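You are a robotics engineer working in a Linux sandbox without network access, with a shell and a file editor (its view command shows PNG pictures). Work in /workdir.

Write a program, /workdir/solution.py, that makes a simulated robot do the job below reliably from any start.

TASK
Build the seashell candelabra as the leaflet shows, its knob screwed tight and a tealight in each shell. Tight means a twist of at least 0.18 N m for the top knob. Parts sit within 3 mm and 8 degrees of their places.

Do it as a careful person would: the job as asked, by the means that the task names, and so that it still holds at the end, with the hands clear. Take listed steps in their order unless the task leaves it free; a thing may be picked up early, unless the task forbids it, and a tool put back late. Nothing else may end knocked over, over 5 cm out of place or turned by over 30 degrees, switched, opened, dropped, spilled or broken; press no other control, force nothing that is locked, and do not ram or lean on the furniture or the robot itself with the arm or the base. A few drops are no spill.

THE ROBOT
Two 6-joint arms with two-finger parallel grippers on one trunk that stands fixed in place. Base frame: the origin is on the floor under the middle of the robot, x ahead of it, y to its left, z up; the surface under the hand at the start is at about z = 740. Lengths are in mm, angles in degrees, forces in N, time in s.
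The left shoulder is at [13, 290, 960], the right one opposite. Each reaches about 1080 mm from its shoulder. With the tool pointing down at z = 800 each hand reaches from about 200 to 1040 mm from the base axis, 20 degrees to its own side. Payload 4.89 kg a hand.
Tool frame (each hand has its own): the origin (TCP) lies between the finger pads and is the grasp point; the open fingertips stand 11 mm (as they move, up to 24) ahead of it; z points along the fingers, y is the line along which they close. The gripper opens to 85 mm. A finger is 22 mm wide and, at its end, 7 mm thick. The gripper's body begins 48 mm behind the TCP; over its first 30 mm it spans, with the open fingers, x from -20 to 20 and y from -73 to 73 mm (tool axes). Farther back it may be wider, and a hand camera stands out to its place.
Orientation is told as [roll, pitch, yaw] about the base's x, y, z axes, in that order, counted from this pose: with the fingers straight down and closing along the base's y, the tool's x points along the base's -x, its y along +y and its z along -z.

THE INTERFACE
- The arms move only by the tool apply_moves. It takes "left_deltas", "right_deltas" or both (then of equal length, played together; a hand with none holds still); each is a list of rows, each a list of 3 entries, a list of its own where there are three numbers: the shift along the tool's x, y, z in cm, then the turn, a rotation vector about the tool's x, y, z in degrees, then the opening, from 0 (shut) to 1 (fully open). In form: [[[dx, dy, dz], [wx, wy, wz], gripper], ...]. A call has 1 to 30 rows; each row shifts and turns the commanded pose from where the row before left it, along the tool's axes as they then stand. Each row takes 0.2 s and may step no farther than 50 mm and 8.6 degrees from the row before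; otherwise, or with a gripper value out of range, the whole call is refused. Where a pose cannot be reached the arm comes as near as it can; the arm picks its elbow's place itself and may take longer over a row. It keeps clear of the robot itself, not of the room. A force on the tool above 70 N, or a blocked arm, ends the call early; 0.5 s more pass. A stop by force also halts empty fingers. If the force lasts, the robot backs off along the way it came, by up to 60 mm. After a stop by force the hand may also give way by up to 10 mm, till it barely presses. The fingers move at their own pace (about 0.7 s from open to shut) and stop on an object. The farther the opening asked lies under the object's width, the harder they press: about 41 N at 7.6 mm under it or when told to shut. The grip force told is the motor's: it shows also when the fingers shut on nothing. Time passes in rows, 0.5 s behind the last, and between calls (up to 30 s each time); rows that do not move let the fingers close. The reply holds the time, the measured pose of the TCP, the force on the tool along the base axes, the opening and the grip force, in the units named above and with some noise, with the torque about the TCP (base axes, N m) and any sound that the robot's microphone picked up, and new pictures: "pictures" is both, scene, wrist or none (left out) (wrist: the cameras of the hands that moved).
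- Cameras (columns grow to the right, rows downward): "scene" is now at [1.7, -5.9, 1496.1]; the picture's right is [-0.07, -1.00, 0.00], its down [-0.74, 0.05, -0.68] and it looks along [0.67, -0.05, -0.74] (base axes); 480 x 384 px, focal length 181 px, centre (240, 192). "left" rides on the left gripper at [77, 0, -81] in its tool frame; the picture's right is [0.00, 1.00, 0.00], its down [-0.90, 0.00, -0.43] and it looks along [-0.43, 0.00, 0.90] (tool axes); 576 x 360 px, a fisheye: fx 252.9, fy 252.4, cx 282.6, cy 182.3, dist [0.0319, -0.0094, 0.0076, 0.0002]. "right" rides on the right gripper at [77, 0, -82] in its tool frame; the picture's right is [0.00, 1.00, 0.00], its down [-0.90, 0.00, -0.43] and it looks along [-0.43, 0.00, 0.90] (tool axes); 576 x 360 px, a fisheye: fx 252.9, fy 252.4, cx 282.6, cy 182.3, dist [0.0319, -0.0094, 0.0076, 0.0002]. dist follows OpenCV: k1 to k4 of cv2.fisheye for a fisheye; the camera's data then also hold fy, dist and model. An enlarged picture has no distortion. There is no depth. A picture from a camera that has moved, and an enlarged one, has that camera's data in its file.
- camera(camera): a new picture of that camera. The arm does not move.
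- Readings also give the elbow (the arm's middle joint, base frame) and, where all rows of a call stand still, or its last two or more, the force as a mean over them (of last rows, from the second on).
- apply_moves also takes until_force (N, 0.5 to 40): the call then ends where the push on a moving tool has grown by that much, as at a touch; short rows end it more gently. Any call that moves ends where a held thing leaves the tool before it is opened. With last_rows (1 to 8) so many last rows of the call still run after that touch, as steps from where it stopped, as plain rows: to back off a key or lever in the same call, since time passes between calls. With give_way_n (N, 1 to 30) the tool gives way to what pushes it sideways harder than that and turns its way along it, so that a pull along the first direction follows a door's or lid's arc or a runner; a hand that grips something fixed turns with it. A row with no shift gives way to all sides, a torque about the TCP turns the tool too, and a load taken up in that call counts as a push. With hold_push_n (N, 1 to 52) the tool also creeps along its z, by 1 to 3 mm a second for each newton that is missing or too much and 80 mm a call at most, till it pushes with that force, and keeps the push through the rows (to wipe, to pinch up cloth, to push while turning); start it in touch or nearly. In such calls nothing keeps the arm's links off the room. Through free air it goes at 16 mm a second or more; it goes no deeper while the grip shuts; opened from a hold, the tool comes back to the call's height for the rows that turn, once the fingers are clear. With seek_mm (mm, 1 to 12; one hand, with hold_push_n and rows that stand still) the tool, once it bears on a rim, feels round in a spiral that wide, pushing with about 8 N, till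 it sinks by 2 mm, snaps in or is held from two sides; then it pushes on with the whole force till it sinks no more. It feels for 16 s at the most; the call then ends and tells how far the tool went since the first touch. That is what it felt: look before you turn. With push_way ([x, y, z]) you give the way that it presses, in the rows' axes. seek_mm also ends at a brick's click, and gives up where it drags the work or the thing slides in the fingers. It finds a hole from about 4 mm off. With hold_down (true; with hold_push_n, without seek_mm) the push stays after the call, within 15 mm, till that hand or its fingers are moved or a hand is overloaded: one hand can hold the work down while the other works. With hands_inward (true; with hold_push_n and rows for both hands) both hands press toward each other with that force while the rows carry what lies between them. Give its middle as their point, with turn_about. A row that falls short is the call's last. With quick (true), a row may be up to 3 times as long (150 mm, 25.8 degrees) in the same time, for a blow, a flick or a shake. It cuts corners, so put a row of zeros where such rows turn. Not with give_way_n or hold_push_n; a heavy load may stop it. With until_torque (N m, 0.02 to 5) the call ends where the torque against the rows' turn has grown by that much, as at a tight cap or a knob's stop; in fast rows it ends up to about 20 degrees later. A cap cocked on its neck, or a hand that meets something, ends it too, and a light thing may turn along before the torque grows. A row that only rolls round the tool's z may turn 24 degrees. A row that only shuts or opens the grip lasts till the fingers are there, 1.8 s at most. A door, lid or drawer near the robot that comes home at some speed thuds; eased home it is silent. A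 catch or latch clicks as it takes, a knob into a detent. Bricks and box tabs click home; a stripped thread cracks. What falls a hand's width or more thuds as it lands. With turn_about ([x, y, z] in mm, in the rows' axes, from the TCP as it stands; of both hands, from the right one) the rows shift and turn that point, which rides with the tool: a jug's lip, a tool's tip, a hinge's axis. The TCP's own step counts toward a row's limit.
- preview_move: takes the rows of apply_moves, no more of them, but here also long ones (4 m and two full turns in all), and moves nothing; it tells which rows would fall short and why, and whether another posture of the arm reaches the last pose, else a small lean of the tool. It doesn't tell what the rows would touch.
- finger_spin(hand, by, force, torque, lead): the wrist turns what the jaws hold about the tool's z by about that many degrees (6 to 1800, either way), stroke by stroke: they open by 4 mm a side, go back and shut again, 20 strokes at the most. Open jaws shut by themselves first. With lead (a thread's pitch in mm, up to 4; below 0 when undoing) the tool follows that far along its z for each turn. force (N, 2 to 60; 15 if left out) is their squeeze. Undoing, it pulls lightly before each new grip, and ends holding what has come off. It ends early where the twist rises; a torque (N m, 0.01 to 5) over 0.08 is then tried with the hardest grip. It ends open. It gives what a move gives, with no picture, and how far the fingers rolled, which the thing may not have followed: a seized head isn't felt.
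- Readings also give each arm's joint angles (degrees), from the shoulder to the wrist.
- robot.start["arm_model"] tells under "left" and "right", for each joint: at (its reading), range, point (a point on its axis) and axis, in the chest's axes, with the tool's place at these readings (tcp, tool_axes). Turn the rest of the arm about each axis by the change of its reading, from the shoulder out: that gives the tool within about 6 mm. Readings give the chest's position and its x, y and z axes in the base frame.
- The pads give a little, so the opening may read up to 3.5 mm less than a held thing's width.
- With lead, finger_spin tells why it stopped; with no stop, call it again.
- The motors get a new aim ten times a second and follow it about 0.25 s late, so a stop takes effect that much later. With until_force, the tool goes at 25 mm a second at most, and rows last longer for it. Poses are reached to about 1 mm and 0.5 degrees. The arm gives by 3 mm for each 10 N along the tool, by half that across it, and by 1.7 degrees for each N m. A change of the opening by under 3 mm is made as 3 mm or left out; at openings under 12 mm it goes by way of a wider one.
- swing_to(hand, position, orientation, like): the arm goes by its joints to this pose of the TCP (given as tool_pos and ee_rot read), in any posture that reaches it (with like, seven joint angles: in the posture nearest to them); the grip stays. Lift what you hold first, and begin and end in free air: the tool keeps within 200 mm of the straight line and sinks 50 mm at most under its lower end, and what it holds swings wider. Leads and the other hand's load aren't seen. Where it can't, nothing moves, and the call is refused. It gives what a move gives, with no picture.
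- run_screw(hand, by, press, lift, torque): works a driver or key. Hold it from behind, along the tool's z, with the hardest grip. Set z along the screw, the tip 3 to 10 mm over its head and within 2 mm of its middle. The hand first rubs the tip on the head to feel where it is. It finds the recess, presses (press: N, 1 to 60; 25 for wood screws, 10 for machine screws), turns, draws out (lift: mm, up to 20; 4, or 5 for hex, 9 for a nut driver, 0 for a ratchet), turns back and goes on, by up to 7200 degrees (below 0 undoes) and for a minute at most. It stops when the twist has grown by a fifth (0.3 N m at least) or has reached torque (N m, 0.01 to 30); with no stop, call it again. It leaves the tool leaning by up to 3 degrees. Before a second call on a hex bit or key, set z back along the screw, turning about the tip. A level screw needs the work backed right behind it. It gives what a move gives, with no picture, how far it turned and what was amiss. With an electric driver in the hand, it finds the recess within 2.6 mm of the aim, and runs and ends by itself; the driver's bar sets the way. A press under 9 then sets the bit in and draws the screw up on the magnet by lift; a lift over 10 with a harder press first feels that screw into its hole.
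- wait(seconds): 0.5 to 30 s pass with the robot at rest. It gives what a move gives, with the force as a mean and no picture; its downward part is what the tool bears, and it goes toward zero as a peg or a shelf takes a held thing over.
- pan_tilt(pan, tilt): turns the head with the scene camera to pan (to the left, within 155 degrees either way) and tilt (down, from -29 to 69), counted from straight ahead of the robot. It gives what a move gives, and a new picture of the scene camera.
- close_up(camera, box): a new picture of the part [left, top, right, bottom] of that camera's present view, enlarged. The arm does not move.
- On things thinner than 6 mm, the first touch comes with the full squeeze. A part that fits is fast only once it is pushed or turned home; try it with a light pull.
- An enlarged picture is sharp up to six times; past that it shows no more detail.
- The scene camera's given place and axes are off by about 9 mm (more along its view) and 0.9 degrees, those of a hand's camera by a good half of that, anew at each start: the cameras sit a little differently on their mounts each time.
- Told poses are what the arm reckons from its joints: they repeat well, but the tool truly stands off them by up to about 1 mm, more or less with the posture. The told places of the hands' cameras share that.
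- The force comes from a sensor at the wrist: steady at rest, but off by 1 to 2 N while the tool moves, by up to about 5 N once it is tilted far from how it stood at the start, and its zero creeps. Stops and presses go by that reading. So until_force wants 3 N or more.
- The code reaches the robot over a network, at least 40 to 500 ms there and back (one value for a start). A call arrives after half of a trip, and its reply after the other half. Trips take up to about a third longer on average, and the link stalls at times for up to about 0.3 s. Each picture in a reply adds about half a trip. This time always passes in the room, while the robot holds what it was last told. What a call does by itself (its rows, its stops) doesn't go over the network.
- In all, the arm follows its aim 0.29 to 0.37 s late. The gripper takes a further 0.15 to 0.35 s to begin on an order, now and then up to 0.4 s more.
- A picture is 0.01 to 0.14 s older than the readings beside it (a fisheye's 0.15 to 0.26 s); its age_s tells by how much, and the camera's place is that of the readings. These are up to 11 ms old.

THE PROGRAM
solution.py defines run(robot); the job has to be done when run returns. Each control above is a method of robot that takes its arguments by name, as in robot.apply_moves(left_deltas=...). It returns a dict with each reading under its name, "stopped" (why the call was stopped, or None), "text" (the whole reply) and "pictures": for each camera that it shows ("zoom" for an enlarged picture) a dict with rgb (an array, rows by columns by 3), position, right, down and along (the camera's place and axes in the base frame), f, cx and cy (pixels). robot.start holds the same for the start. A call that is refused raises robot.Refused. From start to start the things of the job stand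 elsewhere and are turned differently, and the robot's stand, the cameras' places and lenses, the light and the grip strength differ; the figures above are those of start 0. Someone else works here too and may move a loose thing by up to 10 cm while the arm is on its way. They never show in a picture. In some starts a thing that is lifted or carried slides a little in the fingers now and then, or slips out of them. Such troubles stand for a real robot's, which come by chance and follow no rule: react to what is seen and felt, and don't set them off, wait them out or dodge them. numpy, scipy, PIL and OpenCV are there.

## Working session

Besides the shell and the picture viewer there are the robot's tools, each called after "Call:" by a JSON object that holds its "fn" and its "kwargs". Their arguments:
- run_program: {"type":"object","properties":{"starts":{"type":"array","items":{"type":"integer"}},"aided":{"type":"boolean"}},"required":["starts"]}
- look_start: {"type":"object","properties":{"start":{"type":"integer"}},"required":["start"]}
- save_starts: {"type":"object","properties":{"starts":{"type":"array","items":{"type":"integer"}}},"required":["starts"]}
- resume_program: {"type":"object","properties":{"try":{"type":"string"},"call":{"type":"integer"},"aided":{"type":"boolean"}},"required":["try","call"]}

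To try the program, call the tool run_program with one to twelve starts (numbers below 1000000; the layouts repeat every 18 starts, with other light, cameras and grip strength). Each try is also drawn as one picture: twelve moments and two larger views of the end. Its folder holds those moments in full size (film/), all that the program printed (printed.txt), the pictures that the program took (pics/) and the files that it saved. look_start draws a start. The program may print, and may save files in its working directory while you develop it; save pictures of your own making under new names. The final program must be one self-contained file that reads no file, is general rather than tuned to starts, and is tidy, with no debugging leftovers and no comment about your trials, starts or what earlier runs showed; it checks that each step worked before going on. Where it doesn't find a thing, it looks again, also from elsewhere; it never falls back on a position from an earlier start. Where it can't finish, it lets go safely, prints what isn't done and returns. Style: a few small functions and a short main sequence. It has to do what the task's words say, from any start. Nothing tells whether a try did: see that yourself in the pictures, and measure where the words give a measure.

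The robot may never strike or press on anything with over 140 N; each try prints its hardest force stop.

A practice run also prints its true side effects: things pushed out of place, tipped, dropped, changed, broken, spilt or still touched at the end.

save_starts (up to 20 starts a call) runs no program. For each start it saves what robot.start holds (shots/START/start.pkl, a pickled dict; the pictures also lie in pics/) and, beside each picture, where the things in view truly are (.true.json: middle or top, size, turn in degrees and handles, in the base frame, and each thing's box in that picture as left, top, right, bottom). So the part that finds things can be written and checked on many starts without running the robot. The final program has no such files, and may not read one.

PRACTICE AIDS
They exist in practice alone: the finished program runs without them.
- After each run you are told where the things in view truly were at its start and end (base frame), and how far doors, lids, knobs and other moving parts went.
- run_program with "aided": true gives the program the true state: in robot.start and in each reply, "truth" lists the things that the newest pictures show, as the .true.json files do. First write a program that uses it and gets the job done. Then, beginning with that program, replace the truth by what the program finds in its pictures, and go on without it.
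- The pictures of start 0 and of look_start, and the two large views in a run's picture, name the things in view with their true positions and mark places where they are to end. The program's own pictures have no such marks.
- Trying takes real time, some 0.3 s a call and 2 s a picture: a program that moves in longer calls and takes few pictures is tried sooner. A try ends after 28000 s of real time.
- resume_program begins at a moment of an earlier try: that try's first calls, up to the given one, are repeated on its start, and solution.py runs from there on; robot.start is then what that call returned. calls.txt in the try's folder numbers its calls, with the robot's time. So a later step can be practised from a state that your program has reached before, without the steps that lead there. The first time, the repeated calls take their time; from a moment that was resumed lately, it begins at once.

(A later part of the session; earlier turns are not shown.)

```bash
cd /workdir && cat src/d_*.py src/e_*.py src/f_*.py
```

```text
# ---------------------------------------------------------------- what the arms can reach without touching anything

class Trouble(Exception):
    """A step that did not work."""


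LEAST_ROOM = 4.0
JAW_PLAY = 16


Posture = namedtuple("Posture", "azimuth spare slack spheres")


def arm_posture(sign, T):
    """The arm's azimuth, its spare reach, how far it is from any of its limits, and spheres (x, y, z, r) along it."""
    foot = np.array([60, 420 * sign, 960])
    wrist = T[:3, 3] - 242 * T[:3, 2] - foot
    out = max(norm(wrist[:2]), 140)
    azimuth = np.degrees(np.arctan2(wrist[1], wrist[0]) + sign * np.arcsin(134 / out))
    inward = heading(azimuth - 90 * sign)
    axis = sign * np.cross(inward, T[:3, 2])
    axis /= norm(axis)
    end = wrist - 100 * axis - 134 * inward
    spare, span = 813 - norm(end), np.clip(norm(end), 40, 813)
    twist = np.degrees(np.arccos(np.clip(T[:3, 0] @ axis, -1, 1)))
    rise = np.arctan2(end[2], end @ heading(azimuth)) + np.arccos((425 ** 2 + span ** 2 - 392 ** 2) / (850 * span))
    elbow = 425 * (np.cos(rise) * heading(azimuth) + np.sin(rise) * UP)
    t = np.linspace(0, 1, 5)[:, None]
    centres = np.vstack([t * elbow + 138 * inward, elbow + t * (end - elbow) + 7 * inward,
                         end + (147 * t - 13) * inward, wrist + (120 * t - 100) * axis])
    return Posture(azimuth, spare, min(spare, out - 250, twist - 11), np.c_[foot + centres, [58] * 6 + [44] * 14])


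def home_pose(sign):
    return tool_frame([400, 300 * sign, 1230])


def between(sign, A, B, step=45, turn=7.5):
    """Poses that lead from A to B, turning the way that the wrist can."""
    ends = []
    for T in (A, B):
        azimuth, (yaw, tilt) = arm_posture(sign, T).azimuth, tool_angles(T)
        ends.append(np.r_[T[:3, 3], azimuth + wrap(yaw - azimuth), tilt])
    change = ends[1] - ends[0]
    count = int(max(norm(change[:3]) / step, norm(change[3:]) / turn)) + 1
    return [tool_frame(p[:3], *p[3:]) for p in np.linspace(*ends, count + 1)[1:]]


def raised(sign, T, height):
    """The pose at this height or higher, drawn back toward the arm's foot as far as its reach requires."""
    T = shifted(T, max(height - T[2, 3], 0) * UP)
    for _ in range(25):
        posture = arm_posture(sign, T)
        if posture.spare < 0:
            T = shifted(T, -10 * heading(posture.azimuth))
    return T


HAND_CORNERS = np.vstack([grid([-20, 20], [-73, 73], [-48, -78]), grid([-55, 40], [-42, 42], [-78, -180]),
                          grid([97], [-16, 16], [-79, -115])])


def hand_boxes(width):
    """Boxes (low corner, high corner) that fill the tool's +y half."""
    tip, half = finger_tip(width), width / 2
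    return np.array([[[-11, half, tip - 18], [11, half + 12, tip - 2]],
                     [[-16, half - 3, -48], [16, half + 28, tip - 18]],
                     [[-20, -9, -78], [20, half + 45, -48]],
                     [[-55, -9, -290], [40, 42, -78]],
                     [[40, -9, -115], [97, 16, -79]]])


def box_distance(pts, low, high):
    return norm(np.maximum(np.maximum(low - pts, pts - high), 0))


class Space:
    """The free space for one hand while the other is parked, given points on all that it must not touch."""

    def __init__(self, sign, table, pts):
        parked = home_pose(-sign)
        hand = np.c_[carry(parked, grid([0], [0], [-20, -100, -180])), [70] * 3]
        self.sign, self.pts, self.other = sign, pts, np.vstack([hand, arm_posture(-sign, parked).spheres])
        self.low = np.array([-np.inf, table[1, 3] - 558, TABLE + 5])
        self.high = np.array([table[0, 3] + 385, table[1, 3] + 650, np.inf])

    def gaps(self, T, width, load=None):
        """How far the pieces of arm, hand and load (points in the tool's frame) are from anything."""
        spheres, boxes = arm_posture(self.sign, T).spheres, hand_boxes(width)
        centres, radii = spheres[:, :3], spheres[:, 3]
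        hull = carry(T, HAND_CORNERS)
        gaps = [(centres[5:] - radii[5:, None] - self.low).min(), (self.high - centres - radii[:, None]).min(),
                (hull - self.low).min(), (self.high - hull).min(),
                (cdist(centres, self.other[:, :3]) - radii[:, None] - self.other[:, 3]).min() - 15,
                (cdist(hull, self.other[:, :3]) - self.other[:, 3]).min() - 30,
                (cdist(centres[7:], self.pts) - radii[7:, None]).min() - 10]
        near = carry(inv(T), self.pts)
        near = near[norm(near - [0, 0, -110]) < 220]
        if len(near) and load is not None:
            gaps.append(box_distance(near, load.min(axis=0), load.max(axis=0)).min())
        if len(near):
            near[:, 1] = np.abs(near[:, 1])
            gaps.extend(box_distance(near[:, None], boxes[:, 0], boxes[:, 1]).min(axis=0))
        return np.array(gaps)

    def route(self, A, B, width, load=None):
        """Poses for a free way from A to B: up, over and down where there is room for that."""
        gap = min(*self.gaps(A, width, load), *self.gaps(B, width, load)) - 1
        slack = min(1, *(arm_posture(self.sign, T).slack for T in (A, B))) - 1

        def free(A, B, least):
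            return all(arm_posture(self.sign, T).slack >= slack and self.gaps(T, width, load).min() >= min(least, gap)
                       for T in between(self.sign, A, B, 12, 5))

        for height in np.maximum(TABLE + np.array([0, 160, 245, 300, 350]), min(A[2, 3], B[2, 3])):
            for via in ([], [tool_frame([520, 150 * self.sign, height])], [home_pose(self.sign)]):
                stops = [A, raised(self.sign, A, height), *via, raised(self.sign, B, height), B]
                legs = [leg for leg in zip(stops, stops[1:]) if not np.allclose(*leg)]
                if all(free(*leg, 14) for leg in legs):
                    return [T for leg in legs for T in between(self.sign, *leg)]
        stops = wander(A, B, lambda A, B: free(A, B, 9))
        return [T for A, B in zip(stops, stops[1:]) for T in between(self.sign, A, B, 25, 5) + [B]]


def straightened(stops, free):
    """The stops without those that a free leg can pass by."""
    for i in range(len(stops) - 2):
        if free(stops[i], stops[i + 2]):
            return straightened(stops[:i + 1] + stops[i + 2:], free)
    return stops


def wander(A, B, free):
    """Poses that free legs lead through from A to B, found by growing random branches from both."""
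    chance, trees = np.random.default_rng(0), ([[A]], [[B]])
    for k in range(3000):
        tree, other = trees[k % 2], trees[1 - k % 2]
        path = tree[int(len(tree) * chance.random() ** 0.5)]
        step = chance.normal([0, 0, 40, 0, 0], [70, 70, 50, 30, 12]) * chance.uniform(0.2, 1)
        T = tool_frame(path[-1][:3, 3] + step[:3], *(tool_angles(path[-1]) + step[3:]))
        if T[2, 3] < TABLE + 500 and free(path[-1], T):
            tree.append(path + [T])
            rest = other[int(len(other) * chance.random() ** 0.5)]
            if free(T, rest[-1]):
                return straightened((tree[-1] + rest[::-1])[::1 - 2 * (k % 2)], free)
    raise Trouble("there is no free way for the arm")


def grip_frame(kind, hold, tilt):
    """The tool's frame in the part's, with the pads' lowest corner on the part's sides."""
    contact = np.array([7 * np.sin(np.radians(tilt)), 0, finger_tip(hold.width) - 5.6])
    return tool_frame([hold.x, 0, kind.level], hold.yaw, tilt) @ frame(-contact)


def strain(space, tool, width, rise):
    """How awkward it is to come down to this pose from `rise` above it; infinite if it cannot be done."""
    cramp, poses = 0, [shifted(tool, height * UP) for height in (rise, 0, rise / 3)]
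    slack = min(arm_posture(space.sign, T).slack for T in poses[:2])
    for T in poses:
        if slack < 0 or (gaps := space.gaps(T, width + JAW_PLAY)).min() < LEAST_ROOM:
            return np.inf
        cramp = max(cramp, np.sum(np.maximum(16 - gaps, 0) ** 2) / 25)
    yaw, tilt = tool_angles(tool)
    return cramp + max(40 - slack, 0) / 15 + abs(yaw) / 150 + (tilt / 20 if tilt > 0 else -tilt / 8)


Grip = namedtuple("Grip", "cost hand hold tilt tool")


def grips(spaces, kind, T, rise, tilts=(0, 20, 30, 40, -20, -35)):
    """The ways to hold a part at T, the easiest first; `tool` is the tool's frame in the part's."""
    tools = [(hold, tilt, grip_frame(kind, hold, tilt)) for tilt in tilts for hold in kind.holds]
    found = [Grip(hold.cost + strain(space, T @ tool, hold.width, rise), hand, hold, tilt, tool)
             for hand, space in spaces.items() for hold, tilt, tool in tools]
    return sorted((grip for grip in found if grip.cost < np.inf), key=lambda grip: grip.cost)


def best_pair(kind, picks, places):
    """The easiest pick that one of the places can follow without a new grip, and their cost."""
    pairs = [(a.cost + b.cost, a) for a in picks for b in places
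             if (a.hand, a.tilt) == (b.hand, b.tilt) and (kind.round or a.hold == b.hold)]
    return min(pairs, key=first, default=(np.inf, None))


# ---------------------------------------------------------------- a hand: moving, gripping, feeling, looking

class Hand:
    """One arm. `load` is the Part in its jaws (in the tool's frame), `hover` the free pose that it came down from."""

    def __init__(self, robot, side):
        self.robot, self.side, self.sign = robot, side, 1 if side == "left" else -1
        self.read(robot.start)
        pic = robot.start["pictures"][side]
        self.mount = inv(self.pose) @ told_pose(pic)
        self.f, self.centre, self.size = pic["f"], np.array([pic["cx"], pic["cy"]]), pic["rgb"].shape[1::-1]
        self.asked, self.grip, self.load, self.hover = 85, None, None, self.pose
        self.home, self.ground = home_pose(self.sign), np.zeros(2)

    def read(self, reply):
        side = self.side
        self.pose = frame(reply[f"{side}_tool_pos"], *reply[f"{side}_ee_rot"][::-1]) @ frame(pitch=180)
        self.force = np.array(reply.get(f"{side}_mean force", reply[f"{side}_force"]))
        self.opening, self.pinch = reply[f"{side}_opening"], reply[f"{side}_finger_force"]
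        return reply["stopped"]

    def play(self, steps, still, **options):
        """Runs steps (frames, each in the one before) and then rows at rest; returns why it stopped, if it did."""
        rows = [[(D[:3, 3] / 10).tolist(), Rotation.from_matrix(D[:3, :3]).as_rotvec(degrees=True).tolist(),
                 self.asked / 85] for D in list(steps) + [np.eye(4)] * still]
        for k in range(0, len(rows), 30):
            stopped = self.read(self.robot.apply_moves(**{f"{self.side}_deltas": rows[k:k + 30]}, **options))
            if stopped:
                return stopped

    def follow(self, poses, **options):
        stopped = self.play([inv(A) @ B for A, B in zip([self.pose] + poses, poses)], 2, **options)
        if stopped or norm(self.pose[:3, 3] - poses[-1][:3, 3]) > 6:
            raise Trouble(f"the {self.side} hand did not arrive: {stopped or 'out of reach'}")

    def go(self, T, step=45, **options):
        self.follow(between(self.sign, self.pose, T, step), **options)

    def shift(self, by, step=45, **options):
        """Shifts the commanded pose along the base's axes; returns why it stopped, if it did."""
        count = int(norm(np.asarray(by)) / step) + 1
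        return self.play([frame(self.pose[:3, :3].T @ by / count)] * count, 3, **options)

    def rise(self):
        """Goes straight back up to the height that it came down from."""
        if self.hover[2, 3] > self.pose[2, 3] + 2:
            stopped = self.shift((self.hover[2, 3] - self.pose[2, 3]) * UP, step=20)
            if stopped:
                raise Trouble(f"the {self.side} hand was stopped on its way up: {stopped}")

    def jaws(self, width):
        self.asked = float(np.clip(width, 0, 85))
        self.play([], 3)

    def holds(self):
        return self.pinch > 2 and -4.5 < self.opening - self.grip.hold.width < 2

    def look(self, pts):
        """An enlarged picture that takes in these points."""
        q = carry(inv(self.pose @ self.mount), pts)
        off = norm(q[:, :2])[:, None] + 1e-6
        px = self.centre + self.f * np.arctan2(off, q[:, 2:]) * q[:, :2] / off
        side = np.clip(np.ptp(px, axis=0).max() + 16, 100, 340)
        corner = np.clip((px.min(axis=0) + px.max(axis=0) - side) / 2, 0, np.array(self.size) - side)
        box = [int(v) for v in (*corner, *(corner.astype(int) + side))]
        pic = self.robot.close_up(camera=self.side, box=box)["pictures"]["zoom"]
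        pads, fingers = finger_shapes(self.opening)
        view = View(pic, self.pose @ self.mount).behind([(self.pose, solid) for solid in fingers])
        view.tool, view.pads, view.ground = self.pose, pads, self.ground
        return view


# ---------------------------------------------------------------- finding things in pictures

FAIR_MATCH = 0.44


def table_tint(view, near):
    """The table's tint near this point or, where little of it shows, as the camera saw it before."""
    tint = view.colours(around(120, 12) + [*near[:2], TABLE])[1][0]
    return np.median(tint, axis=0) if len(tint) > 30 else view.ground


def likeness(kind, tint):
    """How well (0 to 1) tints suit the kind; glare pales them."""
    pale = 0.35 if norm(kind.tint) > 0.2 else 0
    shade = np.clip(tint @ kind.tint / (kind.tint @ kind.tint), pale, 1.4)[..., None] * kind.tint
    return np.exp(-(norm(tint - shade) / (kind.leeway + 0.2 * norm(shade))) ** 2)


def search_part(view, kind, T, shifts, turns, grain, ground, evenly_lit=False):
    """The best place of a part near T, by its edges and its colour."""
    def suits(T, shifts):
        light, tint = view.colours(carry(T, kind.spots), shifts)
        if light.size == 0:
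            return 0
        lit = np.mean(light > np.percentile(light, 70, axis=1, keepdims=True) - 0.5, axis=1) if evenly_lit else 1
        return np.sqrt(likeness(kind, tint - ground).mean(axis=1)) * lit ** 2

    return view.search(kind.shape, T, shifts, turns, grain, suits)


def spot_parts(view, kind, cells):
    """Candidates (score, frame, kind) for a part lying in one of these 40 mm cells of the table."""
    found, shell = [], kind in SHELLS
    for cell, ground in cells:
        light, tint = view.colours(cell + around(28, 4) + 15 * UP)
        if np.sum(likeness(kind, tint - ground) > 0.6) < 12 or np.ptp(light) < 0.2:
            continue
        grain = 3 if kind.long else 1.8
        turns = (0,) if kind.round or shell else range(0, 360, 8)
        score, T = search_part(view, kind, frame(cell), around(21, grain), turns, grain, ground, shell)
        if score > 0.25:
            turns = (0,) if kind.round else range(0, 360, 10) if shell else range(-6, 7, 2)
            found.append((*search_part(view, kind, T, around(4, 1), turns, 1.2, ground, shell), kind))
    return found


def overlap(a, b):
    return cdist(a[:, :2], b[:, :2]).min() < 6


def fit_level(view, shape, T, reaches, turns=True):
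    """The frame near T, at the same height and upright, that suits the picture's edges best."""
    def moved(x):
        return T @ frame([x[0], x[1], 0], x[2])

    return moved(fit_edges(lambda x: [(view, view.pose, shape, moved(x))], [2, 2, 2 if turns else 1e-3], reaches)[0])


def locate(view, kind, T, reach, turns=range(-8, 9, 2)):
    """A score and the exact frame of an upright part that lies within `reach` mm of T, at one of these turns."""
    ground = table_tint(view, T[:3, 3])
    turns = [0] if kind.round else turns
    found = [search_part(view, kind, T, around(reach, 1), [turn], 0.8, ground) for turn in turns]
    score, T = max((search_part(view, kind, T, around(1, 0.5), [0], 0.5, ground) for _, T in found), key=first)
    return score, fit_level(view, kind.shape, T, (1.2, 0.8, 0.7, 0.7), not kind.round)


def doubt(view, kind, T):
    """How much a match overrates this way up: an upright knob has few edges; only a wick marks a tealight's top."""
    if kind.upright is TEALIGHTS:
        top = carry(inv(T @ kind.lie), view.pose[:3, 3])[2] > 8
        face = T @ kind.lie @ (frame() if top else frame(16 * UP, pitch=180))
        wax, middle = (view.colours(carry(face, pts))[0] for pts in (ring(7, 15), WICK))
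        wick = wax.size > 0 and middle.min(initial=np.inf) < np.median(wax) - 0.25
        return 0.3 * (wick != top)
    return 0.09 * (kind is KNOBS)


def locate_base(view, shape, T, reach):
    _, T = view.search(shape, T, around(reach, 1.5), np.arange(-4, 5, 1), 1.5)
    T = fit_level(view, shape, T, (2, 1.5, 1, 0.7, 0.7))
    return view.match(shape, T, grain=1.2)[0], T


def locate_load(view, load):
    """A score and the frame, in the tool's, of a part that may have slid between the pads."""
    shape, pivot = load.kind.shape, frame([0, 0, 18])

    def slid(x):
        return shifted(pivot @ frame(pitch=x[2]) @ inv(pivot) @ load.T, [x[0], 0, x[1]])

    ticks, pitches = np.arange(-10, 10.1, 1), np.arange(-15, 16, 3)
    shifts = grid(ticks, [0], ticks)
    scores = np.array([view.match(shape, view.tool @ slid([0, 0, a]), shifts @ view.tool[:3, :3].T, 0.8)
                       - 0.006 * norm(shifts) - 0.004 * abs(a) for a in pitches])
    i, k = np.unravel_index(scores.argmax(), scores.shape)
    start = np.array([shifts[k, 0], shifts[k, 2], pitches[i]])
    x, _ = fit_edges(lambda x: [(view, view.pose, shape, view.tool @ slid(start + x))],
                     [0.5, 0.5, 0.1 if load.kind.round else 1], (1.2, 0.8, 0.6, 0.6))
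    before, after = (view.match(shape, view.tool @ T, grain=0.8)[0] for T in (load.T, slid(start + x)))
    return (after, slid(start + x)) if after > before + (0.15 if load.kind.round else 0) else (before, load.T)


def fit_mount(views, mount, base):
    """The camera's true place on the hand and the base's frame, from pictures that show pads and base."""
    shifts = grid(np.arange(-20, 21, 2), np.arange(-16, 17, 2), np.arange(-24, 25, 2))
    score = sum(v.match(v.pads, v.tool, shifts @ v.tool[:3, :3].T, 1.2) for v in views)
    mount = shifted(mount, -shifts[score.argmax()])
    x, _ = fit_edges(lambda x: [(v, v.tool @ mount @ nudge(x), v.pads, v.tool) for v in views],
                     [3, 3, 3, 0.1, 0.1, 0.1], (1.5, 1, 0.7))
    mount = mount @ nudge(x)
    _, base = views[0].search(BASE, base, around(55, 2.5), np.arange(-8, 9, 2), 2.5)

    def items(x):
        return [(v, v.tool @ mount @ nudge(x[:6]), shape, T) for v in views
                for shape, T in ((v.pads, v.tool), (BASE, base @ frame([x[6], x[7], 0], x[8])))]

    x, share = fit_edges(items, [3, 3, 3, 0.3, 0.3, 0.3, 5, 5, 3], (5, 4, 3, 2, 1.5, 1, 1, 0.7, 0.7))
    if share < 0.7:
        raise Trouble("the hand's camera does not show the base where it was")
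    return mount @ nudge(x[:6]), base @ frame([x[6], x[7], 0], x[8])
```

```bash
cd /workdir && cat src/g_*.py
```

```text
# ---------------------------------------------------------------- what is known of the table and the things on it

class Bench:
    """`loose` lists the Parts on the table, `built` those on the base (in its frame), one for each step done,
    `misread` those that the head showed and a closer look did not, and `dropped` the kinds that have had a fall."""

    def __init__(self, robot):
        self.robot, self.hands = robot, [Hand(robot, "left"), Hand(robot, "right")]
        self.loose, self.built, self.misread, self.dropped, self.base = [], [], [], [], frame()
        self.head = self.table = self.leaflet = None

    def parts(self):
        return self.loose + [Part(part.kind, self.base @ part.T) for part in self.built]

    def others(self, but):
        """All parts but the one that lies at this frame."""
        return [part for part in self.parts() if but is None or norm(part.T[:3, 3] - but[:3, 3]) > 1]

    def cover(self, but=None):
        things = [(part.kind.shape, part.T) for part in self.others(but)] + [(LEAFLET, self.leaflet)]
        return [piece for shape, T in things + [(BASE, self.base)] * (but is not self.base) for piece in shape.at(T)]

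    def points(self, but=None):
        things = [(part.kind.cloud, part.T) for part in self.others(but)] + [(LEAFLET_CLOUD, self.leaflet)]
        return np.vstack([carry(T, cloud) for cloud, T in things + [(BASE_CLOUD, self.base)] * (but is not self.base)])

    def spaces(self, but=None):
        pts = self.points(but)
        return {hand: Space(hand.sign, self.table, pts) for hand in self.hands}

    def on_table(self, pts, margin):
        return np.all(np.abs(carry(inv(self.table), pts)[..., :2]) < HALF_TABLE - margin, axis=-1)

    def seat(self, step):
        """Where the step's part belongs, going by the part that carries it."""
        if step.support is None:
            return self.base @ step.seat
        return self.base @ self.built[step.support].T @ inv(STEPS[step.support].seat) @ step.seat

    def move(self, hand, T):
        """Takes a hand to a free pose by a free way; the other hand is parked first."""
        for other in self.hands:
            if other is not hand and norm(other.pose[:3, 3] - other.home[:3, 3]) > 5:
                self.travel(other, other.home)
        self.travel(hand, T)

    def travel(self, hand, T):
        load = hand.load and carry(hand.load.T, hand.load.kind.cloud)
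        hand.follow(self.spaces()[hand].route(hand.pose, T, max(hand.asked, hand.opening), load))
        hand.hover = T

    def park(self):
        for hand in self.hands:
            if norm(hand.pose[:3, 3] - hand.home[:3, 3]) > 5:
                self.travel(hand, hand.home)

    def overlook(self, point, distance, slant=0):
        """Points a hand's camera at the point, from as near to `slant` degrees off the vertical as can be."""
        options = []
        for hand, space in self.spaces().items():
            for yaw, tilt in grid(range(0, 360, 30), range(-25, 26, 10)):
                T = tool_frame([0, 0, 0], yaw, tilt)
                T = shifted(T, point - carry(T @ hand.mount, distance * UP))
                options.append((strain(space, T, 85 - JAW_PLAY, 60) + abs(tilt + 25 - slant) / 3, hand, T))
        cost, hand, T = min(options, key=first)
        if cost == np.inf:
            return None
        hand.asked = 85
        self.move(hand, T)
        return hand

    def zoom(self, pts):
        """An enlarged picture from the head that takes in these points."""
        px = self.head.project(pts)
        box = np.clip([px.min(axis=0), px.max(axis=0)], 0, self.head.size).round().ravel().tolist()
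        return View(self.robot.close_up(camera="scene", box=box)["pictures"]["zoom"], self.head.pose)

    def find_room(self):
        _, self.table = self.head.search(TABLE_TOP, frame([720, 0, TABLE]), around(240, 6), grain=6)
        self.table = fit_level(self.head, TABLE_TOP, self.table, (10, 6), turns=False)
        back = shifted(self.table, [190, 0, 0])
        _, self.leaflet = self.head.search(LEAFLET, back, around(150, 5), range(-12, 13, 3), 5)
        self.leaflet = fit_level(self.head, LEAFLET, self.leaflet, (10, 6, 5))

    def find_base(self):
        """Looks for the base, and what is built on it, with the head."""
        self.park()
        view = View(self.robot.camera(camera="scene")["pictures"]["scene"], self.head.pose)
        shape = joined(BASE, [(part.kind.shape, part.T) for part in self.built])
        cells = carry(self.table, grid(np.arange(-300, 181, 120), np.arange(-360, 361, 120), [0]))
        turns, found = yaw_of(self.base) + np.arange(-42, 43, 6), []
        for cell in sorted(cells, key=lambda cell: norm(cell - self.base[:3, 3]))[:9 if self.built else None]:
            found.append(view.search(shape, frame(cell), around(60, 4), turns, 4))
        for _, T in sorted(found, key=lambda hit: -hit[0])[:3]:
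            score, T = locate_base(self.zoom(carry(T, BASE_CLOUD * [1.7, 1.7, 1.2])), shape, T, 9)
            if score > 0.5:
                self.base = T
                return
        raise Trouble("the base is not in sight")

    def calibrate(self):
        """Measures where the cameras truly sit: the hands' by their fingers and the base, the head's by the base."""
        for hand in self.hands:
            hand.go(raised(hand.sign, hand.pose, TABLE + 300))
            hand.go(hand.home)
        pic = self.robot.pan_tilt(pan=0, tilt=48)["pictures"]["scene"]
        self.head = View(pic, told_pose(pic))
        self.find_room()
        self.find_base()
        rough = self.base
        for hand in self.hands:
            views, way = [], -25 * hand.sign
            for yaw, tilt, hand.asked in ((way, 0, 85), (way + 60, 0, 34), (way - 60, 20, 60)):
                T = tool_frame(self.base[:3, 3] - 20 * heading(yaw) - 35 * heading(way), yaw, tilt)
                self.move(hand, raised(hand.sign, T, TABLE + 235))
                views.append(hand.look(np.vstack([carry(self.base, square(90, PLATE_TOP)),
                                                  carry(hand.pose, grid([0], [-55, 55], [-10, 25]))])))
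            hand.mount, self.base = fit_mount(views, hand.mount, self.base)
            hand.ground = table_tint(views[0].behind(BASE.at(self.base)), self.base[:3, 3])
        self.park()
        view = self.zoom(carry(rough, BASE_CLOUD * [1.4, 1.4, 1.1]))
        score, seen = locate_base(view, BASE, frame(rough[:3, 3], yaw_of(self.base)), 9)
        if score < 0.5:
            raise Trouble("the base has been moved")
        pose = shifted(view.pose, self.base[:3, 3] - seen[:3, 3])
        x, _ = fit_edges(lambda x: [(view, pose @ nudge(x), BASE, self.base)], [6, 6, 12, 0.6, 0.6, 0.6],
                         (5, 4, 3, 2, 1.5, 1.5))
        self.head.pose = pose @ nudge(x)
        self.find_room()

    def wanted(self):
        """The kinds of all parts that are still to be built in and have not been found."""
        kinds = [step.kind for step in STEPS[len(self.built):]]
        for part in self.loose:
            kinds.remove(part.kind.upright)
        return kinds

    def falls(self, kind):
        """The ways in which a part of this kind may lie tipped over by now."""
        return kind.falls if kind in self.dropped else []

    def candidates(self, views, kinds):
        """Parts of these kinds that may lie in these pictures (each with the area that it shows), the best first."""
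        cells = carry(self.table, grid(np.arange(-360, 361, 40), np.arange(-520, 521, 40), [0]))
        found, cover = [], self.cover()
        for view, middle, half in views if kinds else []:
            view = view.behind(cover)
            own = [(cell, table_tint(view, cell)) for cell in cells if np.all(np.abs(cell - middle)[:2] <= half)]
            found += [hit for kind in set(kinds) for hit in spot_parts(view, kind, own)]
        return [Part(kind, T) for score, T, kind in sorted(found, key=lambda hit: -hit[0]) if score > FAIR_MATCH]

    def admit(self, parts, patience):
        """Takes in these parts as far as they are wanted, have room there and were not misread so many times."""
        for part in parts:
            cloud = carry(part.T, part.kind.cloud)
            fits = self.on_table(cloud, 5).all() and not overlap(cloud, self.points())
            misread = sum(kind is part.kind and norm((T - part.T)[:3, 3]) < 10 for kind, T in self.misread)
            if part.kind.upright in self.wanted() and fits and misread < patience:
                self.loose.append(part)

    def gather(self, views, known, patience):
        """Takes in the upright parts that the pictures show, then known ones that may be hidden, then fallen ones."""
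        self.admit(self.candidates(views, self.wanted()) + known, patience)
        self.admit(self.candidates(views, [fall for kind in self.wanted() for fall in self.falls(kind)]), patience)

    def survey(self):
        """Finds the loose parts with the head."""
        self.park()
        known, self.loose, half = self.loose, [], HALF_TABLE / [2, 3]
        middles = carry(self.table, grid([-half[0], half[0]], [-2 * half[1], 0, 2 * half[1]], [0]))
        views = [(self.zoom(middle + square(1, 10) * [*(half + 60), 1]), middle, half) for middle in middles]
        self.gather(views, known, patience=1)

    def scout(self, kind):
        """Looks over the table with the hands' cameras till a part of this kind is found."""
        half = HALF_TABLE / [3, 4]
        middles = carry(self.table, grid(np.arange(-2, 3, 2) * half[0], np.arange(-3, 4, 2) * half[1], [0]))
        for middle in sorted(middles, key=lambda middle: norm(middle - self.base[:3, 3] - [100, 0, 0])):
            if any(part.kind.upright is kind for part in self.loose):
                return
            hand = self.overlook(middle, 380)
            if hand:
                view = hand.look(middle + square(1, 10) * [*(half + 40), 1])
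                self.gather([(view, middle, half + 20)], [], patience=2)
```

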